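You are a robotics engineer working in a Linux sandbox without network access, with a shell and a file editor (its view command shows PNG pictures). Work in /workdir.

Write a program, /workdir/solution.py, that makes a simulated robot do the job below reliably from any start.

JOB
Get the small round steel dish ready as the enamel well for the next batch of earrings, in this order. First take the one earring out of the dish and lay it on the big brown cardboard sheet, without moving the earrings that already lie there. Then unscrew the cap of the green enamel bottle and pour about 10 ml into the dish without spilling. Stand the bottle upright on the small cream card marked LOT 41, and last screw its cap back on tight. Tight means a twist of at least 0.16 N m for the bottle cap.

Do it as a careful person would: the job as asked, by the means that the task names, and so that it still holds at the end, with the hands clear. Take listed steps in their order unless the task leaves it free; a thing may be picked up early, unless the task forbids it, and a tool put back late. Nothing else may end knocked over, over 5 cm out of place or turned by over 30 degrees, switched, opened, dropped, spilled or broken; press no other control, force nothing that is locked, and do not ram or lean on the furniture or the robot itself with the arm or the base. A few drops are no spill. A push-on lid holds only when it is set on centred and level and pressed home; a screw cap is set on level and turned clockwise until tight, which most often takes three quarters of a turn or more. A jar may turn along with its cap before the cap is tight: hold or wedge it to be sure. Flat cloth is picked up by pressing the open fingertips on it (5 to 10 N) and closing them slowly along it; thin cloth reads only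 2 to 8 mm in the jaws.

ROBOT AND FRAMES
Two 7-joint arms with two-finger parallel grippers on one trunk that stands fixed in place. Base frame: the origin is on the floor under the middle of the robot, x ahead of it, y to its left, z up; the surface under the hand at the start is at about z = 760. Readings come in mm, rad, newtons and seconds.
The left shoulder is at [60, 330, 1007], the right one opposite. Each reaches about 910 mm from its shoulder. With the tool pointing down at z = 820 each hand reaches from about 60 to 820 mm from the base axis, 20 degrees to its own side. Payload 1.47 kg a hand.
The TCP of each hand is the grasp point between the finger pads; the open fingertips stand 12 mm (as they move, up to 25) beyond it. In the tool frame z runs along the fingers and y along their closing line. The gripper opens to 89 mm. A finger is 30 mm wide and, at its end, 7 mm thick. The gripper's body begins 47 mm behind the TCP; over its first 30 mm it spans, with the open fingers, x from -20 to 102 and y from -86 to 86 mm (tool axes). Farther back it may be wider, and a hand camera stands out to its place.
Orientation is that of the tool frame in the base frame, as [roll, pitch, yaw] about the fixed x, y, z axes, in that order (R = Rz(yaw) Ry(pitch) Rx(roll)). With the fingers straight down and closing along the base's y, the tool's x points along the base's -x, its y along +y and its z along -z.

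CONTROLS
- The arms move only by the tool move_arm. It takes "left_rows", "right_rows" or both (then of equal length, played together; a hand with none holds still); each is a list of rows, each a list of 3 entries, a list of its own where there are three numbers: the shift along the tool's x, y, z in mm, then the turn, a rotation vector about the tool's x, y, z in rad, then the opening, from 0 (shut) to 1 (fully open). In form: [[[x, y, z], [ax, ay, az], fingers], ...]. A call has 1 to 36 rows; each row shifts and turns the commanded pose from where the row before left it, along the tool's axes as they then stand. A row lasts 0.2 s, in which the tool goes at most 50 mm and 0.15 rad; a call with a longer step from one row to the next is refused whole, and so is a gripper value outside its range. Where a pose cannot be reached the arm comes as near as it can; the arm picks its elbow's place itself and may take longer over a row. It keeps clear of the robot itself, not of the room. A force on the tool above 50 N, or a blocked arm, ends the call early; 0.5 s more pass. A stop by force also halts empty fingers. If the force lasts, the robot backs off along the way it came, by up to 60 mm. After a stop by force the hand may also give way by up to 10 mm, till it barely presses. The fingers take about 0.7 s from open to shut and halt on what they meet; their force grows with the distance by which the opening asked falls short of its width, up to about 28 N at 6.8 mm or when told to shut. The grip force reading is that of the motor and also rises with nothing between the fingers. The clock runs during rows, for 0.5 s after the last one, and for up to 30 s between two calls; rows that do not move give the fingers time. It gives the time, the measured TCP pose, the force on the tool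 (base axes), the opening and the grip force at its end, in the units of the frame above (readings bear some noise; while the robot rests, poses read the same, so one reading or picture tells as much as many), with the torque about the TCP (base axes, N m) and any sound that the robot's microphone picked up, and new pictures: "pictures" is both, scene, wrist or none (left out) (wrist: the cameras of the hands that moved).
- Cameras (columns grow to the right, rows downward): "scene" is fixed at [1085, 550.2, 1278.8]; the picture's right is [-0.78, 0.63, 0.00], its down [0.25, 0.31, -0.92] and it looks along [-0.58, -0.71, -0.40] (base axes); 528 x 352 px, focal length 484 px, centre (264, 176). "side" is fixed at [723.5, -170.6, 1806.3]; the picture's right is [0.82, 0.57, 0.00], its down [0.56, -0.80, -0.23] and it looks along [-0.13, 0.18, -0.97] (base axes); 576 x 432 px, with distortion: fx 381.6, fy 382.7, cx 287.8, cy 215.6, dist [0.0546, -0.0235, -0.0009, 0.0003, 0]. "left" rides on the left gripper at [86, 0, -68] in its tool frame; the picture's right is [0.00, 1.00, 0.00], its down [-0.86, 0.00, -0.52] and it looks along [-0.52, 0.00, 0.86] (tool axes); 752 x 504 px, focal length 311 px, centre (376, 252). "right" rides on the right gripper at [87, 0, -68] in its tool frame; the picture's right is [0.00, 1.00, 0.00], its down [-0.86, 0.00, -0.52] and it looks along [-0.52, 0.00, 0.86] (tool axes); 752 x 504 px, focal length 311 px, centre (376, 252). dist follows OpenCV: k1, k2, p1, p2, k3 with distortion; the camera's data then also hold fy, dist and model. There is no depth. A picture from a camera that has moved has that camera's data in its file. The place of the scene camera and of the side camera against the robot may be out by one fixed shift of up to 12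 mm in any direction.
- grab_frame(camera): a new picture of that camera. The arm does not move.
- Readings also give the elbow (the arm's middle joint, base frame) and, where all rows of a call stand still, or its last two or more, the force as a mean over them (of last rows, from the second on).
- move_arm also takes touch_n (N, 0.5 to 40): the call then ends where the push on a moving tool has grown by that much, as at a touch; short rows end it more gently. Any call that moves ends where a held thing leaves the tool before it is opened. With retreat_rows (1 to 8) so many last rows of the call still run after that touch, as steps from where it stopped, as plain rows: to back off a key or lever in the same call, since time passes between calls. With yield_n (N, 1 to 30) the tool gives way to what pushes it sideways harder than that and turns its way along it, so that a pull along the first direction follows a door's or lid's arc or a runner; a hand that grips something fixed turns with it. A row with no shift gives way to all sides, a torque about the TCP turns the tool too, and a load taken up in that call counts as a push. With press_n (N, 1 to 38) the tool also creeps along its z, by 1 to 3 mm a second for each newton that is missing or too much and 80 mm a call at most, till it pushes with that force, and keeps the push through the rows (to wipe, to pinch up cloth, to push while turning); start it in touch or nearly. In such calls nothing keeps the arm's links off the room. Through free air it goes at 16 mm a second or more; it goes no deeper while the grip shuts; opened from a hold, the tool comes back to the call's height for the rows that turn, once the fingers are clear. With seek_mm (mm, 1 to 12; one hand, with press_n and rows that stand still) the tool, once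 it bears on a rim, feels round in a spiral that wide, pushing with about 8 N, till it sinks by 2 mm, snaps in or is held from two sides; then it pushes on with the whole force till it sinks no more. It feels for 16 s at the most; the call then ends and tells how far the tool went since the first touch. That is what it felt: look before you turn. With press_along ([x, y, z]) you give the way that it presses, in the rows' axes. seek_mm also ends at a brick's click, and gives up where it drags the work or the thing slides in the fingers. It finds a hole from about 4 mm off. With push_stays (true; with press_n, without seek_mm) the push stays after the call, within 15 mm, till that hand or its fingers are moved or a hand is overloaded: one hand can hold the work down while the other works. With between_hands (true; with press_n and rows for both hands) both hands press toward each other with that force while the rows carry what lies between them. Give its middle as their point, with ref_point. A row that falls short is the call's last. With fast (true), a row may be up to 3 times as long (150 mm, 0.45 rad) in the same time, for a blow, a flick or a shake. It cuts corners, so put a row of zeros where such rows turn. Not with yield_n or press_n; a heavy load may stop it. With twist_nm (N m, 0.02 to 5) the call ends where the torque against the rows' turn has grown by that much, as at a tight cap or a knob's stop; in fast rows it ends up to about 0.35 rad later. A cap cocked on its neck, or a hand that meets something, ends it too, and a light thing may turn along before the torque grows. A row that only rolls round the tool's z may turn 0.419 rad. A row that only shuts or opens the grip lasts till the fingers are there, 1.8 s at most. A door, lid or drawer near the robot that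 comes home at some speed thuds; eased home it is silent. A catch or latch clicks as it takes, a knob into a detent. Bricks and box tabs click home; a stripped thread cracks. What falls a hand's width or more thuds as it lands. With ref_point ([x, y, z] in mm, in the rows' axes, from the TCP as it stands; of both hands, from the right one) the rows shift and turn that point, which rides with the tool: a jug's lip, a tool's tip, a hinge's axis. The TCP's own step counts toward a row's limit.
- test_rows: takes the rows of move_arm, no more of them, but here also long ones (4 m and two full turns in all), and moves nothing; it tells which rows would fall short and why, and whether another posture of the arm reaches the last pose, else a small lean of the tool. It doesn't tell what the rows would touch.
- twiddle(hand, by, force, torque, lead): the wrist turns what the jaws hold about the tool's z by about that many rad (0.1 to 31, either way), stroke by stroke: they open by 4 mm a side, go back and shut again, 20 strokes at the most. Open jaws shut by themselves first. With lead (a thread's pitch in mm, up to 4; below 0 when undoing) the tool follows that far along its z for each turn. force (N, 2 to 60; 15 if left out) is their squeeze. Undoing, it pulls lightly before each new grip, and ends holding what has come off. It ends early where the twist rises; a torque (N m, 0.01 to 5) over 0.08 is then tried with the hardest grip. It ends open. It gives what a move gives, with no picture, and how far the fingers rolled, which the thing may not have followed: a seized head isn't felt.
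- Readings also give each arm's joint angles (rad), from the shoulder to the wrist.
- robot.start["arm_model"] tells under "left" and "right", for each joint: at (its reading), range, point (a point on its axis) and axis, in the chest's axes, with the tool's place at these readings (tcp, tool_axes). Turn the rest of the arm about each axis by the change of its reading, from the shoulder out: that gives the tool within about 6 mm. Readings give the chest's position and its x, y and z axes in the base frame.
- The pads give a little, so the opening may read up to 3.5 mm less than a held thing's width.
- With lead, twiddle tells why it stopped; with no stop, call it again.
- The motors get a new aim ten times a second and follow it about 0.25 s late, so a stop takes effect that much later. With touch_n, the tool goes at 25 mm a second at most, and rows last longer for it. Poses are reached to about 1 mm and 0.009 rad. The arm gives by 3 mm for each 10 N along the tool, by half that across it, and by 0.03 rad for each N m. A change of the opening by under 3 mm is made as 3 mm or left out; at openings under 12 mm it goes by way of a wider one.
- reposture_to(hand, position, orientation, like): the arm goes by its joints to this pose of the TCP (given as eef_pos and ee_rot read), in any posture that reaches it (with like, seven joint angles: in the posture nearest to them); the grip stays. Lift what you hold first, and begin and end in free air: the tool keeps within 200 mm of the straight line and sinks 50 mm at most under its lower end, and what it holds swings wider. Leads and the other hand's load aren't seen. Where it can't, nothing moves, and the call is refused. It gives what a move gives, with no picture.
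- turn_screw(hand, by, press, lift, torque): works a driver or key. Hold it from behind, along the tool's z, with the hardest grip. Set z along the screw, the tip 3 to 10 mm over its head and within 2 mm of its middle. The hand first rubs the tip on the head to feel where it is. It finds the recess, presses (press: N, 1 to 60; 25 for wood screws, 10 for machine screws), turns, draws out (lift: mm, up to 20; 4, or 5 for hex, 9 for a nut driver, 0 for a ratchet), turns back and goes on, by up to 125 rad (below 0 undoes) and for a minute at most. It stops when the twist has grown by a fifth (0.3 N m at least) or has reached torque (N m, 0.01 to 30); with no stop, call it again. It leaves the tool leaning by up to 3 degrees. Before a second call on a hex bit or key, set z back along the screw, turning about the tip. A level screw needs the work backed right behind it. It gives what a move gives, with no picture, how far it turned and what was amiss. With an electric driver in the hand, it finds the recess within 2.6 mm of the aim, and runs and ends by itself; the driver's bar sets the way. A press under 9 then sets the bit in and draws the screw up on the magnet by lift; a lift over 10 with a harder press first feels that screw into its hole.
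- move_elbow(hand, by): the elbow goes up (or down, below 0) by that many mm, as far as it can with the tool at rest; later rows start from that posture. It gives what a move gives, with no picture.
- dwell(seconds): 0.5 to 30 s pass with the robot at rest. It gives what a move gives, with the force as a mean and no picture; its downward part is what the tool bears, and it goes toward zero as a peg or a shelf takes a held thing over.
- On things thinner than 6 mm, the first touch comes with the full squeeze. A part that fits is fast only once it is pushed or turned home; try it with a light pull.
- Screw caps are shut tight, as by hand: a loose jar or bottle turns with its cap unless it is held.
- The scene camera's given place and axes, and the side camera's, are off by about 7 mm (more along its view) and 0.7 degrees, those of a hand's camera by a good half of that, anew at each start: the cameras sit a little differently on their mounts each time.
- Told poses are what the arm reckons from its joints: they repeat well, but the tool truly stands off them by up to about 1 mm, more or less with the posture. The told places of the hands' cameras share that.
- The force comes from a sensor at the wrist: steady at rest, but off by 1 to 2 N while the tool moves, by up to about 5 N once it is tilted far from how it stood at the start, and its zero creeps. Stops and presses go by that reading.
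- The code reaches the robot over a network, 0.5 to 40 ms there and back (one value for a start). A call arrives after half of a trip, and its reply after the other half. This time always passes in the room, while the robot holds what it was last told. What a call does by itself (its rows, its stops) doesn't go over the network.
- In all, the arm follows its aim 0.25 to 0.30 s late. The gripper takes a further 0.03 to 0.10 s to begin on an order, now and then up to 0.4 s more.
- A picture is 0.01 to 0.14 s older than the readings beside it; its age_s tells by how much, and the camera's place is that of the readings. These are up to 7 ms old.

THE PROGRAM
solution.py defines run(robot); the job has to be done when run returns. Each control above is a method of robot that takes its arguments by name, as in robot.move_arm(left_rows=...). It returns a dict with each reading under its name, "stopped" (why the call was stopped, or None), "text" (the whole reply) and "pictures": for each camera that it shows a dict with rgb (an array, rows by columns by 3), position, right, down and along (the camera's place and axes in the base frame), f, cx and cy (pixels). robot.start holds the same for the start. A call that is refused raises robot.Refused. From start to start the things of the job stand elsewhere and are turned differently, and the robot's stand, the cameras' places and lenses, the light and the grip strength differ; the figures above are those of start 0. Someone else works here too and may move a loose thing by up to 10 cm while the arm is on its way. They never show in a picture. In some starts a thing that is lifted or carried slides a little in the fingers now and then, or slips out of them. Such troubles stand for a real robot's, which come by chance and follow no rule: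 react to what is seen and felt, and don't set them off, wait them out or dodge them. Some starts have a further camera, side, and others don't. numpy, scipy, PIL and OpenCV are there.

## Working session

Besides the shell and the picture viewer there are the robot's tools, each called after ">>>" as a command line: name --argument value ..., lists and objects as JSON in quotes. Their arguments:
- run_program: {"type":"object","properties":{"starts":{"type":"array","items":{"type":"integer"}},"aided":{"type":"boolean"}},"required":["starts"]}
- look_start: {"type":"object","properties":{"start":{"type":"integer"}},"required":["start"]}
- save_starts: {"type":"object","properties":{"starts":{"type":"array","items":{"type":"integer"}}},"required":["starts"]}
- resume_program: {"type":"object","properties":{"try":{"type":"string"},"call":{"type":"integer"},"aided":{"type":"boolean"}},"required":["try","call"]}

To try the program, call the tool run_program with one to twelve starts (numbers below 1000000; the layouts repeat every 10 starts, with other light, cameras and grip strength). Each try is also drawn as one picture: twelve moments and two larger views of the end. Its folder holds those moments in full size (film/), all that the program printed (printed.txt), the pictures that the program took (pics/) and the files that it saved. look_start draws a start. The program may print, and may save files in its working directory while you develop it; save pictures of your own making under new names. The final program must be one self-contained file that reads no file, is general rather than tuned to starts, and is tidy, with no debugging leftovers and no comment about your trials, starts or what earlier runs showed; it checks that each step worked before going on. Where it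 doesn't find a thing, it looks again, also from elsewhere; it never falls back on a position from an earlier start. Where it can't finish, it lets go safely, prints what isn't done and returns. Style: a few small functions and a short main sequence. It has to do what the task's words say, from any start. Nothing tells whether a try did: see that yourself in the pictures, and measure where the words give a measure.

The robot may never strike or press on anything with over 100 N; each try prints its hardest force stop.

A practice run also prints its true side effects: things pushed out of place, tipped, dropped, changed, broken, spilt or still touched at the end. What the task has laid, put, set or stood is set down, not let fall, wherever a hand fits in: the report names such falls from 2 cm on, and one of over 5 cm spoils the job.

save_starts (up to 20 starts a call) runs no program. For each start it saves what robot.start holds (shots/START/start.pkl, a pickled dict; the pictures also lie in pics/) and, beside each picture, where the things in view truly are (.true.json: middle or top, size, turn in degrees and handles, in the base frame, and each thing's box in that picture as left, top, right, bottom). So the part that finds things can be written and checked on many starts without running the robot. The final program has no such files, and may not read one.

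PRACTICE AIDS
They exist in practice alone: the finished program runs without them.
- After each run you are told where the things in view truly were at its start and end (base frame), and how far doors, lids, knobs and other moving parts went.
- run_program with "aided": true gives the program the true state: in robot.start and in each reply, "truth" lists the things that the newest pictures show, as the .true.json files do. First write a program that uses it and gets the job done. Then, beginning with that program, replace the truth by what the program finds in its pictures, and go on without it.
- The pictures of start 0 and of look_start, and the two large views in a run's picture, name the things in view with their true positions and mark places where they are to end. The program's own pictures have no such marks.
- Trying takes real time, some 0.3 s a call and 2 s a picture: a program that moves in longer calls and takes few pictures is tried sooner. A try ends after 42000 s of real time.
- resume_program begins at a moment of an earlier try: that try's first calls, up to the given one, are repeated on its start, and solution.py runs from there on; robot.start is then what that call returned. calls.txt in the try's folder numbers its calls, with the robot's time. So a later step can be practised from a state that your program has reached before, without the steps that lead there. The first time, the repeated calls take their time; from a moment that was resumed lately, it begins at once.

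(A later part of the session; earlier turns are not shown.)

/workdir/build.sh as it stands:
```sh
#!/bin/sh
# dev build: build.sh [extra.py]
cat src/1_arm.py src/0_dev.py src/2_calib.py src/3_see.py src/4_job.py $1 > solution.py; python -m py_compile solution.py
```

```bash
cd /workdir; cat src/4_job.py
```

```text
REST_POSTURE = {"left": [0.57, -0.51, -0.38, 2.25, -0.18, 1.38, -2.87], "right": [1.13, -0.51, -0.44, 2.03, -0.21, 1.58, -2.4]}
LEVEL_POSTURE = [0.5, 0.6, -0.4, 2.4, 1.8, 1.7, -2.9]
LEVEL = 84  # the right hand's tilt while the bottle in it is upright
GRIP_HEIGHT, GRIP_SHORT = 51, 9  # where its TCP then is: above the bottle's foot, short of its axis
FOOT = attitude(0, LEVEL).T @ [GRIP_SHORT, 0, -GRIP_HEIGHT]
LIP = attitude(0, LEVEL).T @ [GRIP_SHORT + 10, 0, 92 - GRIP_HEIGHT]
PADS = 12 * UP
ASIDE = np.array([380.0, 170.0, TABLE])  # where the left hand waits with the cap
STROKE = 76
WANTED_ML = 10.0
TIGHT_NM = 0.2


def persist(tries, step, *args):
    """Runs a step, and again from its beginning as long as it meets trouble."""
    for left in reversed(range(tries)):
        try:
            return step(*args)
        except Trouble as trouble:
            note('!! TROUBLE',step.__name__,trouble)
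            if not left:
                raise


def locate(hand, find, name, az, tilt, distance, height=0):
    """Looks for a thing where it last was, then from farther off and from other sides."""
    guess = hand.where[name]
    for x, y, turn, farther in ((0, 0, 0, 0), (0, 0, 0, 130), (-90, 90, -25, 170), (90, 90, 15, 170), (90, -90, -25, 170), (-90, -90, 15, 170)):
        found = find(hand.look_at(guess + [x, y, height], az + turn, tilt, distance + farther), guess)
        if found is not None:
            return found
    raise Trouble(f"the {name} is not to be seen")


def park(hand, az):
    hand.rise(950)
    hand.go([380, 290 * hand.side, 1000], az, 0)


def free_place(where):
    """A bare place on the bench, where both hands reach well."""
    places = [np.array([x, y, TABLE]) for y in (-150, -90, -210, -30) for x in (390, 360)]
    return max(places, key=lambda place: min(apart(place, where["card"]) - 125, apart(place, where["dish"]) - 150, 0))


def set_down(hand, place, hang, az=None, tilt=None):
    """Carries a thing that hangs up to hang below the fingertips over all else, and lets it go once it rests."""
    height = TABLE + hang + (120 if apart(hand.tips, place) > 40 else 25)
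    hand.go(at(hand.tips, height), point=TIPS, step=20)
    hand.reach(at(place, height), az, None, TIPS, step=25)
    hand.reach(at(place, TABLE + hang + 20), None, tilt, TIPS)
    if not hand.holds or not hand.touch_down(hang + 25, 2) or not hand.holds:
        raise Trouble(f"the {hand.cargo} slipped")
    hand.grip(50)
    hand.rise(930)


def survey(hand, stations, middle):
    """Looks over the bench and learns from it how the camera is mounted and tinted."""
    pictures = [hand.look_at(at(xy, TABLE), az, tilt, distance).picture for xy, az, tilt, distance in stations]
    hand.mount, hand.tint = fit_mount(pictures, middle), bench_tint(pictures)
    return [View(picture, hand.mount, hand.tint) for picture in pictures]


def first_sight(views, find, middle):
    return next((found for view in views if (found := find(view, middle)) is not None), middle)


def look_around(left, right):
    for hand in (left, right):
        hand.gap = 24
        park(hand, None)
        hand.reposture(hand.pos, 180, 0, REST_POSTURE[hand.name])
    middle = np.array([560.0, 100, TABLE])
    views = survey(left, (((470, 120), 190, 0, 310), ((560, 60), 270, 35, 310), ((670, 130), 345, 25, 420)), middle)
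    park(left, 340)
    left.where["bottle"] = first_sight(views[::-1], find_bottle, middle + [120, 50, 0])
    middle = np.array([560.0, -100, TABLE])
    views += survey(right, (((460, -110), 170, 0, 300), ((620, -130), 30, 15, 400), ((560, -60), 90, 35, 270)), middle)
    for name, find in (("dish", find_dish), ("card", find_card), ("sheet", find_free_spot)):
        right.where[name] = first_sight(views[::-1], find, middle)
    note('WHERE',right.where)


def look_at_earring(hand):
    """The earring's stone, the dish if it lies in that, and a close view from above."""
    hand.rise(835)
    az, _ = hand.lean_toward(hand.where["earring"])
    stone = locate(hand, find_stone, "earring", az, 15, 145)
    for _ in range(2):
        hand.where["earring"], view = stone, hand.look_at(stone, az, 15, 145)
        dish = find_dish(view, stone, 70)
        dish = dish if dish is not None and apart(dish, stone) < DISH_RADIUS else None
        stone = find_stone(view, at(stone, 2.5 + (TABLE if dish is None else DISH_FLOOR)))
        if stone is None:
            raise Trouble("the earring has moved")
        if apart(stone, hand.where["earring"]) < 20:
            break
    return stone, dish, view


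def pinch_pose(stone, dish, view):
    """Where and how to pinch: across the earring's loop, or as near to that as the dish's wall allows."""
    middle, best = earring_pose(view, stone)
    if dish is None:
        return at(middle, TABLE), best
    spot = at(dish + (middle - dish) * 10 / max(apart(middle, dish), 10), DISH_FLOOR)
    return spot, min(range(best - 90, best + 90, 6), key=lambda az: (max(abs((middle - spot) @ heading(az + 90)), 3), abs(az - best)))


def pinch_earring(hand, stone, dish, view):
    """Closes the fingertips on the earring while they press on what it lies on."""
    spot, az = pinch_pose(stone, dish, view)
    hand.rise(835)
    hand.reach(at(spot, 832), (az + 80) % 180 - 80, 0)
    again = find_stone(hand.look(), stone, 25, 0.02)
    if again is None or apart(again, stone) > 5:
        raise Trouble("the earring has moved")
    if hand.go(spot + TIPS + 6 * UP, step=5, touch_n=2.5) or not hand.touch_down(14, 1.5) or hand.tips[2] > spot[2] + 5:
        raise Trouble("the fingers did not come down beside the earring")
    hand.play([STILL] * 3, press_n=4)
    hand.cargo = "earring"
    hand.grip(0, press_n=4)
    hand.rise(826)
    if not hand.holds:
        raise Trouble("the fingers missed the earring")


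def lay_earring(hand, spot):
    hand.reach(at(spot, SHEET_TOP + 36), *hand.lean_toward(spot), TIPS, step=30)
    if is_cardboard(hand.look().sample(grid(spot + 18 * heading(hand.angles[0]), 10, 1.0))).mean() < 0.8:
        raise Trouble("the sheet has moved")
    hand.go(at(spot, SHEET_TOP + 18), point=TIPS, step=5, touch_n=2.5)
    if not hand.touch_down(26, 1):
        raise Trouble("the earring did not reach the sheet")
    hand.go(hand.pos + 2 * UP)
    hand.grip(24)


def earring_is_laid(stone, dish, view):
    return dish is None and is_cardboard(view.sample(grid(stone, 14, 1.0))).mean() > 0.7


def carry_earring(hand):
    """One go at it, from wherever the earring is: done once it is seen lying on the cardboard."""
    hand.rise(835)
    hand.gap = 0 if hand.holds else 24
    az, _ = hand.lean_toward(hand.where["sheet"])
    hand.where["sheet"] = spot = locate(hand, lambda view, _: find_free_spot(view, hand.where["dish"]), "sheet", az, 20, 230)
    if not hand.holds:
        sighting = look_at_earring(hand)
        if earring_is_laid(*sighting):
            return
        pinch_earring(hand, *sighting)
    lay_earring(hand, spot)
    if not earring_is_laid(*look_at_earring(hand)):
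        raise Trouble("the earring is not on the sheet")


def move_earring(left, right):
    right.where["dish"] = dish = locate(right, find_dish, "dish", 45, 15, 220)
    right.where["earring"] = at(dish, DISH_FLOOR + 2.5)
    persist(10, carry_earring, right)
    park(right, 80)


def take_off_bench(hand, name, middle, az, tilt):
    """Takes a low thing with the very ends of the fingers."""
    hand.gap = 56
    hand.reach(at(middle, TABLE + 130), az, tilt, TIPS, step=30)
    if not hand.go(at(middle, TABLE + 40), point=TIPS, step=5, touch_n=2):
        hand.touch_down(50, 2)
    hand.go(hand.pos + UP)
    hand.take(name, 21, 38)


def turn_up(hand, name, middle, az):
    """Brings a fallen thing to the free place, its side toward az turned to the top if the arm reaches for that."""
    place = free_place(hand.where)
    out, lean = hand.lean_toward(middle)
    if hand.lean_toward(middle + 90 * heading(az))[1] < 10:
        take_off_bench(hand, name, middle, az, -20)
        set_down(hand, place, 50, hand.lean_toward(place)[0], 70)
    else:
        take_off_bench(hand, name, middle, out + np.clip((az - out + 90) % 180 - 90, -40, 40), lean + 10)
        set_down(hand, place, 50, hand.lean_toward(place)[0])


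def find_upright(hand, find, name, length):
    """The foot of the bottle or the cap, which is first turned upright if it has fallen over."""
    for _ in range(6):
        hand.gap = 42
        hand.rise(930)
        az, tilt = hand.lean_toward(hand.where[name])
        foot, top = locate(hand, find, name, az, max(tilt, 35), 260, 60)
        hand.where[name] = middle = at(foot + top * length / 2, TABLE)
        if top[2] > 0:
            return foot
        turn_up(hand, name, middle, hand.bearing(middle - hand.where["bottle"] if top[2] else top))
    raise Trouble(f"the {name} does not stay upright")


def take_by_cap(hand, foot):
    az, tilt = hand.lean_toward(foot)
    tilt = max(tilt, 10)
    for back, leeway in ((55, 12), (22, 6)):
        hand.reach(at(foot, TABLE + 90 + back / 5) - back * attitude(az, tilt)[:, 2], az, tilt, PADS)
        seen = find_bottle(hand.look(), foot)
        if seen is None or apart(seen, foot) > leeway:
            hand.go(hand.pos - 40 * hand.axes[:, 2])
            raise Trouble("the bottle has moved")
        foot = seen
    if hand.go(at(foot, TABLE + 90), az, tilt, PADS, step=5, touch_n=4):
        raise Trouble("the fingers came down on the bottle")
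    hand.take("bottle", 21, 33)


def fetch_bottle(hand):
    """Stands the closed bottle where both hands can work on it."""
    place = free_place(hand.where)
    if not hand.holds:
        foot = find_upright(hand, find_green, "bottle", 95)
        if apart(foot, place) > 30:
            take_by_cap(hand, foot)
    if hand.holds:
        set_down(hand, place, 85)
    hand.go(at(place + [0, 130, 0], 990), 420, 0)


def free_side(place, dish):
    """The bearing on which the level right hand comes to a place clear of the dish."""
    def room(az):
        return min(apart(place - behind * heading(az), dish) for behind in range(0, 260, 20))
    return max((75, 55, 90, 35), key=lambda az: min(room(az), 100))


def step_back(hand):
    hand.grip(70)
    hand.go(hand.pos - 60 * hand.axes[:, 2] + 15 * UP)


def hold_bottle(hand, shape):
    """Takes the standing bottle round its body, unless the hand has it already."""
    if hand.holds:
        return
    step_back(hand)
    az = free_side(hand.where["bottle"], hand.where["dish"])
    foot = locate(hand, lambda view, near: find_bottle(view, near, shape), "bottle", az, 65, 230, 55)
    az = free_side(foot, hand.where["dish"])
    for short, leeway in ((75, 12), (30, 6)):
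        hand.where["bottle"] = foot
        hand.reach(foot - short * heading(az), az, LEVEL, FOOT)
        foot = find_bottle(hand.look(), foot, shape)
        if foot is None or apart(foot, hand.where["bottle"]) > leeway:
            raise Trouble("the bottle has moved")
    hand.reach(foot, az, LEVEL, FOOT, step=10)
    hand.take("bottle", 27, 36)


def hand_over_bottle(left, right):
    right.rise(920)
    right.go([400, -330, 920], 80, LEVEL)
    persist(5, fetch_bottle, left)
    persist(2, hold_bottle, right, CAPPED)


def come_over_neck(left, right, side):
    """Brings the left hand over the bottle that the right one holds, turned to one side of its stroke."""
    foot = right.pos + right.axes @ FOOT
    left.rise(925)
    left.reach(at(foot, 930), right.angles[0] + 360 + side * STROKE / 2, 0, step=30)
    left.reach(foot + 128 * UP)
    return foot


def unscrew(left, right):
    """Turns the cap stroke by stroke, until it follows a light pull or the fingers find the neck bare."""
    left.gap = 36
    foot = come_over_neck(left, right, -1)
    az = left.angles[0]
    if left.go(foot + 106 * UP, step=5, touch_n=5):
        raise Trouble("the fingers came down on the cap")
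    for stroke in range(12):
        height = 106 + 0.8 * min(stroke, 4)
        left.take("cap", 17, 31)
        if left.read("opening") < 23.5:
            left.grip(36)
            return left.rise(925)
        left.go(foot + (height + 1) * UP, az + STROKE, 0)
        if stroke >= 3 and not left.go(left.pos + 9 * UP, step=1, touch_n=4):
            return left.rise(925)
        left.grip(36)
        left.go(foot + (height + 0.8) * UP, az, 0)
    raise Trouble("the cap does not come off")


def open_bottle(left, right):
    right.reposture([400, -330, 920], 80, LEVEL, LEVEL_POSTURE)
    persist(3, hand_over_bottle, left, right)
    persist(3, unscrew, left, right)
    persist(2, left.go, (left.pos + at(ASIDE, 880)) / 2, 430, 0)
    persist(2, left.go, at(ASIDE, 830))


def tip(hand, dish, angle, turn=7):
    """Tips the bottle by angle from upright, with its lip low over the dish and its body clear of the rim."""
    slant = np.radians(np.clip(angle, 40, 100))
    height = max(DISH_RIM + 8 + 46 / np.tan(slant) + 6 / np.sin(slant), DISH_RIM + 16)
    hand.go(at(dish + [0, 5, 0], height), 90, LEVEL - angle, LIP, step=20, turn=turn)


def gauge(hand, dish):
    view = hand.look()
    seen = find_dish(view, dish, 70)
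    if seen is None or apart(seen, dish) > 8:
        raise Trouble("the dish has moved")
    return enamel_in(view, seen)


def pour_portion(hand):
    """Tips the bottle little by little while it watches the puddle, and tips it back in time."""
    persist(3, hold_bottle, hand, UNCAPPED)
    hand.rise(865)
    hand.where["dish"] = dish = locate(hand, find_dish, "dish", 90, 45, 220)
    tip(hand, dish, 45)
    try:
        angle, growth = 64, 0
        tip(hand, dish, angle)
        poured = gauge(hand, dish)
        while poured + 1.5 * growth < WANTED_ML - 0.7 and angle < 130:
            if growth < 0.2:
                angle += 2 if poured < 0.5 else 1
                tip(hand, dish, angle)
            else:
                time.sleep(0.25)
            before, poured = poured, gauge(hand, dish)
            growth = poured - before
            note('   ANGLE',angle,'ml',round(poured,1))
        tip(hand, dish, angle - 25, turn=8.4)
        hand.play([STILL] * 5)
        poured = gauge(hand, dish)
        note('POURED',poured)
    finally:
        tip(hand, dish, 45)
    if poured < WANTED_ML - 1.5:
        raise Trouble(f"only {poured:.0f} ml are in the dish")


def pour(left, right):
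    persist(4, pour_portion, right)


def set_on_card(hand):
    """Stands the bottle on the card, lets it go, sees that it stands there and takes hold of it again."""
    persist(3, hold_bottle, hand, UNCAPPED)
    hand.rise(880)
    hand.where["card"] = card = locate(hand, find_card, "card", 80, 50, 250)
    az = free_side(card, hand.where["dish"])
    hand.reach(card + 50 * UP, az, LEVEL, FOOT)
    hand.reach(card + 28 * UP, point=FOOT)
    if not hand.touch_down(38, 2):
        raise Trouble("the bottle did not come to stand")
    step_back(hand)
    hand.where["card"] = card = locate(hand, find_card, "card", az, 55, 250)
    persist(3, hold_bottle, hand, UNCAPPED)
    if apart(hand.pos + hand.axes @ FOOT, card) > 22:
        raise Trouble("the bottle does not stand on the card")


def stand_on_card(left, right):
    persist(4, set_on_card, right)


def seat_cap(left, right):
    """Sets the cap on the neck; if it was lost on the way, it is first picked up again."""
    if not left.holds:
        step_back(right)
        right.rise(920)
        right.go([400, -330, 950], 80, LEVEL)
        cap = find_upright(left, find_cap, "cap", 0)
        take_off_bench(left, "cap", cap, left.bearing(cap - left.where["bottle"]), 0)
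        left.rise(925)
    persist(3, hold_bottle, right, UNCAPPED)
    foot = come_over_neck(left, right, 1)
    left.touch_down(26, 2)
    note('   touch',left.pos[2]-foot[2])
    left.play([STILL] * 3, press_n=4, seek_mm=5)
    note('   seated',left.pos[2]-foot[2])
    if not left.holds or left.pos[2] > foot[2] + 114:
        raise Trouble("the cap does not sink onto the neck")


def tighten(left):
    """Turns the cap stroke by stroke until it is tight; tells how far that was."""
    az, turned = left.angles[0], 0
    for _ in range(12):
        idle = left.read("moment")[2]
        left.roll(STROKE, 10, press_n=3, twist_nm=TIGHT_NM + 0.05)
        turned += az - left.angles[0]
        twist = idle - left.read("moment")[2]
        note('   turned',turned,'twist',twist)
        left.grip(36)
        if twist >= TIGHT_NM:
            return turned
        left.roll(left.angles[0] - az, 20)
        left.take("cap", 23.5, 31)
    raise Trouble("the cap does not get tight")


def close_bottle(left, right):
    for _ in range(3):
        persist(5, seat_cap, left, right)
        if tighten(left) > 150:
            break
        unscrew(left, right)
    else:
        raise Trouble("the cap keeps sitting askew")
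    park(left, 420)
    step_back(right)
    if apart(locate(right, find_bottle, "bottle", right.angles[0], 55, 280, 40), right.where["card"]) > 28:
        raise Trouble("the bottle has left the card")


def let_go(hand):
    """Sets down whatever the hand still holds, and lifts it clear."""
    level = hand.name == "right" and hand.cargo == "bottle"
    if hand.holds and not (level and hand.pos[2] < TABLE + GRIP_HEIGHT + 5):
        set_down(hand, ASIDE if hand.name == "left" else free_place(hand.where), 85, None, LEVEL if level else None)
    hand.grip(max(hand.gap, 50) if level or hand.gap == 0 else hand.gap)
    hand.rise(950)


STEPS = (
    ("find the things", look_around),
    ("lay the earring on the sheet", move_earring),
    ("open the green bottle", open_bottle),
    ("pour 10 ml into the dish", pour),
    ("stand the bottle on the card", stand_on_card),
    ("screw the cap on tight", close_bottle),
)


def run(robot):
    readings, where = dict(robot.start), {}
    left, right = Hand(robot, "left", readings, where), Hand(robot, "right", readings, where)
    for i, (_, step) in enumerate(STEPS):
        try:
            note('=====',step.__name__)
            step(left, right)
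            pickle.dump((where,left.mount,left.tint,right.mount,right.tint,left.gap,right.gap),open(f'state{i}.pkl','wb'))
        except (Trouble, robot.Refused) as trouble:
            for hand in (left, right):
                with suppress(Trouble, robot.Refused):
                    persist(2, let_go, hand)
            print(f"Not done: {', '.join(name for name, _ in STEPS[i:])} ({trouble}).")
            return
    print("Done.")
```

```bash
cd /workdir; cat src/0_dev.py src/2_calib.py src/3_see.py; cat dev.py
```

```text
import pickle,os,sys
def note(*a):
    with open('log.txt','a') as f: print(*a,file=f)
LAST={}
def _r(v,n=1): return np.round(np.array(v,float),n).tolist()
def _who():
    f=sys._getframe(2);names=[]
    while f and f.f_code.co_name!='run':
        if f.f_code.co_name not in('look','look_at','play','go','reach','persist','<lambda>','<listcomp>'): names.append(f.f_code.co_name)
        f=f.f_back
    return names
def aim(goal,p,R): LAST['aim']=(goal,p,R)
def log(h,rows,opt,reply):
    a=LAST.pop('aim',None);stop=reply['stopped'];who='/'.join(_who()[:2][::-1])
    snd=[l for l in reply['text'].split('\n') if 'sound' in l or 'heard' in l or 'went since' in l]
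    if a:
        goal,p,R=a;e=h.pos-p;ang=np.degrees(Rotation.from_matrix(R.T@h.axes).magnitude())
        s=f"go {_r(goal,0)} {'SHORT ' if (np.linalg.norm(e)>4 or ang>2) and not stop else ''}err {_r(e)} {ang:.1f}"
    else: s=f"at {_r(h.pos)} {_r(h.angles,0)}"
    note(f"  {h.readings['clock']} {h.name[0]} {who} {s} gap {h.gap}>{h.read('opening')} F {_r(h.read('wrist_force'))} Mz {h.read('moment')[2]}",opt or '',('STOP '+stop.split(':',1)[-1][:70]) if stop else '',*snd)
def keep(h,reply):
    LAST['n']=LAST.get('n',0)+1;LAST['truth']=reply.get('truth');tag='-'.join(_who()[:2][::-1])
    pic=reply['pictures'][h.name]
    pickle.dump(dict(pic=pic,truth=reply.get('truth'),pos=h.pos,axes=h.axes,mount=h.mount,tint=h.tint,hand=h.name,opening=h.read('opening'),clock=h.readings['clock'],taken=reply.get('taken')),open(f"k{LAST['n']:03d}_{tag}.pkl",'wb'))
    for t in reply.get('truth') or []:
        if t['name'] in('green earring','green enamel bottle','steel dish','lot card','cardboard sheet'):
            now=(*t['centre'],t['yaw'],t['tilt']);old=LAST.get(t['name'])
            if old is None or np.abs(np.subtract(old,now)).max()>2: note('     TRUE',t['name'],now);LAST[t['name']]=now
    note(f"    pic {LAST['n']} {tag} {reply.get('taken')}")


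def bench_pattern(view, points):
    """The bench's fine pattern as seen from above, and where the view truly shows it."""
    grey = view.sample(points).mean(2)
    u, v = np.moveaxis(view.pixels(points), -1, 0)
    clear = (u > 5) & (u < view.rgb.shape[1] - 5) & (v > 5) & (v < 270)
    return blur(grey, 1.2) - blur(grey, 7), clear


def peak_offset(three):
    return (three[0] - three[2]) / (2 * (three[0] - 2 * three[1] + three[2]) - 1e-9)


def matching_pixels(first, second, centre, size=20, reach=18):
    """Pairs of pixels at which two views show the same spot of the bench."""
    points = grid(centre, 260, 1.0)
    (a, clear_a), (b, clear_b) = bench_pattern(first, points), bench_pattern(second, points)
    pairs, wide = [], size + reach
    for row in range(wide, len(points) - wide, 20):
        for col in range(wide, len(points) - wide, 20):
            patch = np.s_[row - size:row + size + 1, col - size:col + size + 1]
            if not (clear_a[patch].all() and clear_b[patch].all()):
                continue
            around = b[row - wide:row + wide + 1, col - wide:col + wide + 1]
            score = cv2.matchTemplate(around, a[patch], cv2.TM_CCOEFF_NORMED)
            y, x = np.unravel_index(score.argmax(), score.shape)
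            if score[y, x] > 0.7 and 0 < min(x, y) and max(x, y) < 2 * reach:
                shift = [x - reach + peak_offset(score[y, x - 1:x + 2]), y - reach + peak_offset(score[y - 1:y + 2, x]), 0]
                pairs.append((first.pixels(points[row, col]), second.pixels(points[row, col] + shift)))
    return np.reshape(pairs, (-1, 2, 2))


def fit_mount(pictures, centre):
    """The shift (mm) and turn (mrad) of a camera on its mount that make its pictures of the bench agree."""
    spread = np.r_[3, 3, 5, 5, 5, 5, np.tile([0.6, 0.6, 0.6, 1.5, 1.5, 1.5], len(pictures))]
    errors = np.zeros(len(spread))  # the mount's, then the arm's own at each picture

    def views(errors):
        return [View(picture, errors[:6] + own) for picture, own in zip(pictures, errors[6:].reshape(-1, 6))]

    def misfit(errors, pairs):
        seen = views(errors)
        gaps = [seen[j].pixels(seen[i].points(p[:, 0], TABLE)) - p[:, 1] for (i, j), p in pairs.items()]
        return np.r_[np.concatenate(gaps).ravel(), 1.5 * errors / spread]

    for _ in range(2):
        seen = views(errors)
        pairs = {(i, j): matching_pixels(seen[i], seen[j], centre) for i in range(len(seen)) for j in range(i)}
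        errors = least_squares(misfit, errors, loss="soft_l1", f_scale=0.5, args=(pairs,)).x
    note('calib',np.round(errors[:6],1),[len(p) for p in pairs.values()])
    return errors[:6]


def bench_tint(pictures):
    """The colour in which a camera shows the grey bench."""
    colours = np.concatenate([picture["rgb"][:270:4, ::4].reshape(-1, 3) for picture in pictures]) + 1.0
    return np.median(colours / colours.mean(1, keepdims=True), axis=0)


def outlines(mask, least_area):
    """The outlines of a mask's larger patches, the largest first."""
    found, _ = cv2.findContours(mask.astype(np.uint8), cv2.RETR_EXTERNAL, cv2.CHAIN_APPROX_SIMPLE)
    return sorted((c for c in found if cv2.contourArea(c) >= least_area), key=cv2.contourArea, reverse=True)


def best_point(points, score):
    return points[np.unravel_index(score.argmax(), score.shape)]


def find_dish(view, near, half=230):
    """The middle of the dish's rim: where the edges of the picture run round a circle of its size."""
    points = grid(at(near, DISH_RIM), half, 1.0)
    grey = np.log(view.sample(points).mean(2) + 10)
    edges = (cv2.Sobel(grey, -1, 1, 0) + 1j * cv2.Sobel(grey, -1, 0, 1)) ** 2
    edges /= abs(edges) + 0.05
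    spoke = grid(np.zeros(3), 45, 1.0) @ [1, 1j, 0]
    ring = np.exp(-(abs(spoke) - DISH_RADIUS) ** 2 + 2j * np.angle(spoke))
    score = sum(cv2.filter2D(part(edges).astype(float), -1, part(ring), borderType=cv2.BORDER_CONSTANT) for part in (np.real, np.imag))
    score /= abs(ring).sum()
    note('      dish',best_point(points, score),score.max().round(2))
    return best_point(points, score) if score.max() > 0.45 else None


def find_card(view, near):
    """The middle of the bright rectangle of the card's size."""
    points = grid(at(near, TABLE), 280, 1.0)
    grey = view.sample(points).mean(2)
    for level in range(230, 80, -10):
        bright = cv2.morphologyEx((grey > level).astype(np.uint8), cv2.MORPH_OPEN, np.ones((3, 3)))
        for outline in outlines(bright, 0.6 * np.prod(CARD_SIDES)):
            middle, sides, _ = cv2.minAreaRect(outline)
            if np.abs(np.sort(sides) - CARD_SIDES).max() < 7:
                note('      card',(points[0, 0] + at(middle, 0)).round(1),np.round(sides),level)
                return points[0, 0] + at(middle, 0)
    return None


def is_cardboard(colours):
    red, green, blue = np.moveaxis(colours, -1, 0)
    return (red - blue > 0.12 * (red + blue) + 2) & (abs(2 * green - red - blue) < 0.55 * (red - blue))


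def find_free_spot(view, near):
    """A place with bare cardboard all round it, close to near and in easy reach of the right hand."""
    points = grid(at(near, SHEET_TOP), 330, 1.0)
    bare = cv2.medianBlur(is_cardboard(blur(view.sample(points), 1.0)).astype(np.uint8), 7)
    room = cv2.distanceTransform(np.pad(bare, 1), cv2.DIST_L2, 5)[1:-1, 1:-1]
    way, stretch = (np.linalg.norm(points - at(place, SHEET_TOP), axis=2) for place in (near, SHOULDER * [1, -1]))
    score = np.where(room >= 36, room.clip(0, 48) - 0.2 * way - 0.2 * (stretch - 670).clip(0), -np.inf)
    note('      spot',best_point(points, score),room.max().round())
    return best_point(points, score) if room.max() >= 36 else None


def find_stone(view, near, half=130, least=0.135):
    """The earring's green stone, the only small green speck about."""
    points = grid(near, half, 0.5)
    red, green, blue = np.moveaxis(blur(view.sample(points), 1.0), -1, 0)
    greenness = (green - np.maximum(red, blue)) / (green + 30)
    speck = greenness - cv2.morphologyEx(greenness.clip(0), cv2.MORPH_OPEN, np.ones((17, 17)))
    speck[blur((greenness > 0.1).astype(np.float32), 14) > 0.15] = 0
    note('      stone',best_point(points, speck),speck.max().round(2))
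    return best_point(points, speck) if speck.max() > least else None


def earring_pose(view, stone):
    """The middle of the earring and the bearing of its straight wire, from the loop beside the stone."""
    colours = view.sample(grid(stone, 20, 0.25))
    thin = np.linalg.norm(blur(colours, 1.0) - cv2.medianBlur(colours.clip(0, 255).astype(np.uint8), 17), axis=2)
    thin = blur(np.minimum(thin, 25), 2.5)
    loop = np.r_[np.linspace(-4, 5, 10) - 10j, 5.3 - 1j * np.linspace(3, 9, 7), -4 - 5.6j + 4.4j * np.exp(1j * np.linspace(0.3, 3, 12))]

    def fit(pose):
        az, flip = pose
        wire = 80.5 + 80.5j + 4 * (flip * loop.real + 1j * loop.imag) * np.exp(1j * np.radians(az))
        return thin[wire.imag.astype(int), wire.real.astype(int)].mean()

    az, flip = max(((az, flip) for az in range(0, 360, 4) for flip in (1, -1)), key=fit)
    note('      earring',az,flip,fit((az,flip)).round(1))
    return stone - 1.2 * flip * heading(az) - 5.3 * heading(az + 90), az


def is_bottle_green(colours):
    red, green, blue = np.moveaxis(colours, -1, 0)
    return (green - red > 0.16 * green + 3) & (green - blue > 0.02 * green) & (blue - red > -0.1 * green)


def shadow(view, shape, foot, axis):
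    """The part of the picture that a round thing of this shape covers."""
    circle = CIRCLE[:, :2] @ np.linalg.svd([axis])[2][1:]
    canvas = np.zeros(view.rgb.shape[:2], np.uint8)
    for part in shape:
        corners = view.pixels(np.concatenate([foot + height * axis + radius * circle for height, radius in part]))
        hull = cv2.convexHull((16 * corners.clip(-2000, 3000)).astype(np.int32))
        cv2.fillConvexPoly(canvas, hull, 1, cv2.LINE_8, 4)
    return canvas


def fit_outline(view, gain, shape, pixel, az):
    """The gain, foot and axis of the shape at its best place: standing (az None), or lying with its top near az."""
    length, radius = np.concatenate(shape).max(0)
    height, unknowns = (length / 2, 2) if az is None else (radius, 3)

    def pose(p):
        axis = UP if az is None else heading(p[2])
        return at(p, TABLE + height) - length / 2 * axis, axis

    starts = np.r_[view.points(pixel, TABLE + height)[:2], az or 0] + [[-8, -5, 0], [8, -5, 0], [0, 9, -20], [0, 0, 25]]
    fit = minimize(lambda p: -cv2.sumElems(gain * shadow(view, shape, *pose(p)))[0], starts[0, :unknowns], method="Nelder-Mead",
                   options={"initial_simplex": starts[:unknowns + 1, :unknowns], "xatol": 0.1, "fatol": 5})
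    return -fit.fun * (1.03 if az is None else 1), *pose(fit.x)


def find_green(view, near, shape=CAPPED, bearings=(None, *range(0, 360, 60))):
    """The foot and the axis of the green bottle or its cap, from where its outline covers the most green."""
    green = is_bottle_green(blur(view.rgb, 0.7))
    gain = blur(np.where(green, 1, -0.3).astype(np.float32), 0.8)
    for patch in outlines(green, 150)[:4]:
        pixel = patch.reshape(-1, 2).mean(0)
        if apart(view.points(pixel, TABLE + 40), near) > 400:
            continue
        _, foot, axis = max((fit_outline(view, gain, shape, pixel, az) for az in bearings), key=lambda fit: fit[0])
        covered = shadow(view, shape, foot, axis)
        halo = cv2.dilate(covered, np.ones((21, 21))) - cv2.dilate(covered, np.ones((5, 5)))
        note('      green',foot.round(1),axis.round(2),green[covered > 0].mean().round(2),green[halo > 0].mean().round(2))
        if green[covered > 0].mean() > 0.55 and green[halo > 0].mean() < 0.15:
            return foot, axis
    return None


def find_bottle(view, near, shape=CAPPED):
    """The foot of the standing green bottle."""
    found = find_green(view, near, shape, [None])
    return found and found[0]


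def find_cap(view, near):
    """The loose cap and the way its top faces: down if it shows its dark hollow, and taken as away if it is on its side."""
    found = find_green(view, near, CAP)
    if found is None:
        return None
    foot, axis = found
    if axis is not UP:
        return foot + 7 * axis, axis * np.sign(-axis @ view.axes[:, 1])
    hollow, rim = (np.median(view.sample(foot + 14 * UP + radius * CIRCLE[None])[..., 1]) for radius in (4, 12))
    note('      hollow',hollow,rim)
    return foot, UP if hollow > 0.8 * rim else -UP


def enamel_in(view, dish):
    """The millilitres in the dish, from how far the puddle has spread."""
    red, green, blue = np.moveaxis(view.sample(grid(at(dish, DISH_FLOOR + 3), 38, 0.5)), -1, 0)
    vivid = np.where((green > 1.4 * red) & (red > blue - 0.1 * green), green - blue, 0)
    puddle = cv2.morphologyEx((vivid > max(0.62 * np.percentile(vivid, 99), 40)).astype(np.uint8), cv2.MORPH_OPEN, np.ones((5, 5)))
    area = max((cv2.contourArea(cv2.convexHull(outline)) for outline in outlines(puddle, 20)), default=0) / 4
    depth = 2 + 0.115 * np.sqrt(area / np.pi)
    note('      puddle r',np.sqrt(area/np.pi).round(1),'ml',round(area*depth/1000,1))
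    return area * depth / 1000
def resume(robot,src,i):
    readings=dict(robot.start);where={};left,right=Hand(robot,"left",readings,where),Hand(robot,"right",readings,where)
    w,left.mount,left.tint,right.mount,right.tint,left.gap,right.gap=pickle.load(open(f'/workdir/runs/{src}/state{i}.pkl','rb'))
    where.update(w);left.cargo,right.cargo='cap','bottle';return left,right
def out(*a):
    with open('res.txt','a') as f: print(*a,file=f)
def tr(name):
    c=[x for x in LAST['truth'] or [] if x['name']==name];return c[0] if c else None
def loose_cap():
    c=[x for x in LAST['truth'] or [] if x['name']=='bottle cap' and x['centre'][2]<800];return c[0] if c else None
```

```bash
cd /workdir; ./build.sh
```

```text
(no output)
```

>>> run_program --starts '[59,28,29,32]' --aided true

```text
start 59: the program ran to its end; ended at 256 s after 252 calls; force stops 0; side effects: green earring was let fall 3 cm into its place; picture: runs/028_start59/film.png
truly, at the start (base frame, mm): cardboard sheet middle [758.0, -133.0, 762.0], turned 90.0 degrees; green enamel bottle middle [677.0, 252.0, 806.0], turned 153.0 degrees; steel dish middle [590.0, -10.0, 774.0], turned 90.0 degrees; lot card middle [511.0, 104.0, 760.0], turned 76.0 degrees; bottle cap middle [515.0, 380.0, 852.0], turned 90.0 degrees; bottle cap middle [570.0, 325.0, 852.0], turned 90.0 degrees; black enamel bottle middle [515.0, 380.0, 808.0], turned 90.0 degrees; bottle cap middle [510.0, 500.0, 864.0], turned -90.0 degrees; yellow enamel bottle middle [570.0, 325.0, 808.0], turned 90.0 degrees; bottle cap middle [575.0, 435.0, 852.0], turned 90.0 degrees
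truly, at the end (base frame, mm): green earring middle [665.0, -25.0, 765.0], turned -106.0 degrees; cardboard sheet middle [758.0, -133.0, 762.0], turned 90.0 degrees; green enamel bottle middle [509.0, 106.0, 807.0], turned 150.0 degrees; steel dish middle [591.0, -9.0, 774.0], turned 90.0 degrees; lot card middle [512.0, 104.0, 760.0], turned 76.0 degrees; bottle cap middle [509.0, 106.0, 849.0], turned -168.0 degrees; bottle cap middle [515.0, 380.0, 852.0], turned 90.0 degrees; bottle cap middle [570.0, 325.0, 852.0], turned 90.0 degrees; black enamel bottle middle [515.0, 380.0, 808.0], turned 90.0 degrees; yellow enamel bottle middle [570.0, 325.0, 808.0], turned 90.0 degrees; bottle cap middle [510.0, 500.0, 864.0], turned -90.0 degrees; spray button middle [684.0, 137.0, 861.0], slid to -0.0 (shut 0.0, open 5.0); bottle cap middle [575.0, 435.0, 852.0], turned 90.0 degrees; red earring middle [712.0, 26.0, 772.0], turned -55.0 degrees; red earring middle [712.0, 17.0, 768.0], turned -22.0 degrees; red earring middle [713.0, 16.0, 762.0], turned -101.0 degrees
truly, parts that move: spray button slides from 0 (shut) to 5 (open) mm: -0 at the start, -0 to -0 on the way, -0 at the end
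Done.

start 28: the program ran to its end; ended at 289 s after 249 calls; force stops 0; side effects: none; picture: runs/028_start28/film.png
truly, at the start (base frame, mm): green earring middle [590.0, -60.0, 769.0], turned 90.0 degrees; cardboard sheet middle [758.0, -183.0, 762.0], turned 90.0 degrees; green enamel bottle middle [587.0, 220.0, 806.0], turned 35.0 degrees; steel dish middle [590.0, -60.0, 774.0], turned 90.0 degrees; lot card middle [480.0, 20.0, 760.0], turned 90.0 degrees; bottle cap middle [515.0, 330.0, 852.0], turned 90.0 degrees; bottle cap middle [570.0, 275.0, 852.0], turned 90.0 degrees; bottle cap middle [587.0, 220.0, 848.0], turned 35.0 degrees; black enamel bottle middle [515.0, 330.0, 808.0], turned 90.0 degrees; yellow enamel bottle middle [570.0, 275.0, 808.0], turned 90.0 degrees; bottle cap middle [575.0, 385.0, 852.0], turned 90.0 degrees; bottle cap middle [510.0, 450.0, 864.0], turned -90.0 degrees; white enamel bottle middle [575.0, 385.0, 808.0], turned 90.0 degrees; hardener bottle middle [510.0, 450.0, 814.0], turned -90.0 degrees; spray button middle [685.0, 87.0, 861.0], slid to -0.0 (shut 0.0, open 5.0); thinner spray bottle middle [685.0, 87.0, 805.0], turned 30.0 degrees
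truly, at the end (base frame, mm): green earring middle [706.0, -103.0, 765.0], turned 117.0 degrees; cardboard sheet middle [759.0, -183.0, 762.0], turned 90.0 degrees; green enamel bottle middle [480.0, 22.0, 807.0], turned 31.0 degrees; steel dish middle [595.0, -53.0, 774.0], turned 89.0 degrees; lot card middle [480.0, 20.0, 760.0], turned 91.0 degrees; bottle cap middle [480.0, 22.0, 849.0], turned 72.0 degrees; bottle cap middle [515.0, 330.0, 852.0], turned 90.0 degrees; bottle cap middle [570.0, 275.0, 852.0], turned 90.0 degrees; black enamel bottle middle [515.0, 330.0, 808.0], turned 90.0 degrees; bottle cap middle [510.0, 450.0, 864.0], turned -90.0 degrees; bottle cap middle [575.0, 385.0, 852.0], turned 90.0 degrees; yellow enamel bottle middle [570.0, 275.0, 808.0], turned 90.0 degrees; hardener bottle middle [510.0, 450.0, 814.0], turned -90.0 degrees; white enamel bottle middle [575.0, 385.0, 808.0], turned 90.0 degrees; red earring middle [713.0, -24.0, 772.0], turned -55.0 degrees; red earring middle [712.0, -33.0, 768.0], turned -22.0 degrees
truly, parts that move: spray button slides from 0 (shut) to 5 (open) mm: -0 at the start, -0 to -0 on the way, -0 at the end
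Done.

start 29: the program ran to its end; ended at 306 s after 279 calls; force stops 0; side effects: none; picture: runs/028_start29/film.png
truly, at the start (base frame, mm): green earring middle [590.0, -11.0, 769.0], turned 90.0 degrees; cardboard sheet middle [758.0, -134.0, 762.0], turned 90.0 degrees; green enamel bottle middle [677.0, 252.0, 806.0], turned 153.0 degrees; steel dish middle [590.0, -10.0, 774.0], turned 90.0 degrees; lot card middle [511.0, 104.0, 760.0], turned 76.0 degrees; bottle cap middle [515.0, 380.0, 852.0], turned 90.0 degrees; bottle cap middle [570.0, 325.0, 852.0], turned 90.0 degrees; black enamel bottle middle [515.0, 380.0, 808.0], turned 90.0 degrees; yellow enamel bottle middle [570.0, 325.0, 808.0], turned 90.0 degrees; bottle cap middle [575.0, 435.0, 852.0], turned 90.0 degrees; bottle cap middle [677.0, 252.0, 848.0], turned 152.0 degrees; spray button middle [685.0, 136.0, 861.0], slid to -0.0 (shut 0.0, open 5.0); bottle cap middle [510.0, 500.0, 864.0], turned -90.0 degrees; white enamel bottle middle [575.0, 435.0, 808.0], turned 90.0 degrees; thinner spray bottle middle [685.0, 136.0, 805.0], turned 30.0 degrees; hardener bottle middle [510.0, 500.0, 814.0], turned -90.0 degrees
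truly, at the end (base frame, mm): cardboard sheet middle [758.0, -133.0, 762.0], turned 90.0 degrees; green enamel bottle middle [511.0, 103.0, 807.0], turned 151.0 degrees; steel dish middle [592.0, -3.0, 774.0], turned 90.0 degrees; lot card middle [511.0, 104.0, 760.0], turned 76.0 degrees; bottle cap middle [381.0, 171.0, 767.0], turned 44.0 degrees; spray button middle [685.0, 136.0, 861.0], slid to -0.0 (shut 0.0, open 5.0); bottle cap middle [570.0, 325.0, 852.0], turned 90.0 degrees; bottle cap middle [515.0, 380.0, 852.0], turned 90.0 degrees; thinner spray bottle middle [685.0, 136.0, 805.0], turned 30.0 degrees; yellow enamel bottle middle [570.0, 325.0, 808.0], turned 90.0 degrees; red earring middle [713.0, 25.0, 772.0], turned -55.0 degrees; black enamel bottle middle [515.0, 380.0, 808.0], turned 90.0 degrees; red earring middle [712.0, 16.0, 768.0], turned -22.0 degrees; red earring middle [715.0, 24.0, 769.0], turned -87.0 degrees; red earring middle [712.0, 27.0, 762.0], turned 94.0 degrees; red earring middle [713.0, 15.0, 762.0], turned -101.0 degrees
truly, parts that move: spray button slides from 0 (shut) to 5 (open) mm: -0 at the start, -0 to -0 on the way, -0 at the end
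Not done: stand the bottle on the card, screw the cap on tight (the bottle has moved).

start 32: the program ran to its end; ended at 241 s after 212 calls; force stops 0; side effects: none; picture: runs/028_start32/film.png
truly, at the start (base frame, mm): cardboard sheet middle [758.0, -183.0, 762.0], turned 90.0 degrees; green enamel bottle middle [802.0, 65.0, 806.0], turned -55.0 degrees; steel dish middle [590.0, -60.0, 774.0], turned 90.0 degrees; lot card middle [483.0, -7.0, 760.0], turned 8.0 degrees; bottle cap middle [515.0, 330.0, 852.0], turned 90.0 degrees; bottle cap middle [570.0, 275.0, 852.0], turned 90.0 degrees; black enamel bottle middle [515.0, 330.0, 808.0], turned 90.0 degrees; yellow enamel bottle middle [570.0, 275.0, 808.0], turned 90.0 degrees; bottle cap middle [575.0, 385.0, 852.0], turned 90.0 degrees; bottle cap middle [510.0, 450.0, 864.0], turned -90.0 degrees; cigarette butt middle [575.0, -440.0, 767.0], turned -20.0 degrees; spray button middle [685.0, 87.0, 861.0], slid to -0.0 (shut 0.0, open 5.0); lump of char middle [602.0, -445.0, 767.0], turned 90.0 degrees; white enamel bottle middle [575.0, 385.0, 808.0], turned 90.0 degrees
truly, at the end (base frame, mm): green earring middle [704.0, -113.0, 765.0], turned 106.0 degrees; cardboard sheet middle [758.0, -183.0, 762.0], turned 90.0 degrees; green enamel bottle middle [390.0, -164.0, 806.0], turned -43.0 degrees; steel dish middle [592.0, -56.0, 774.0], turned 90.0 degrees; lot card middle [483.0, -7.0, 760.0], turned 8.0 degrees; bottle cap middle [380.0, 170.0, 767.0], turned -159.0 degrees; bottle cap middle [515.0, 330.0, 852.0], turned 90.0 degrees; bottle cap middle [570.0, 275.0, 852.0], turned 90.0 degrees; black enamel bottle middle [515.0, 330.0, 808.0], turned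 90.0 degrees; yellow enamel bottle middle [570.0, 275.0, 808.0], turned 90.0 degrees; bottle cap middle [575.0, 385.0, 852.0], turned 90.0 degrees; bottle cap middle [510.0, 450.0, 864.0], turned -90.0 degrees; white enamel bottle middle [575.0, 385.0, 808.0], turned 90.0 degrees; spray button middle [685.0, 87.0, 861.0], slid to -0.0 (shut 0.0, open 5.0); hardener bottle middle [510.0, 450.0, 814.0], turned -90.0 degrees; thinner spray bottle middle [685.0, 87.0, 805.0], turned 30.0 degrees
truly, parts that move: spray button slides from 0 (shut) to 5 (open) mm: -0 at the start, -0 to -0 on the way, -0 at the end
Not done: pour 10 ml into the dish, stand the bottle on the card, screw the cap on tight (the dish has moved).
```

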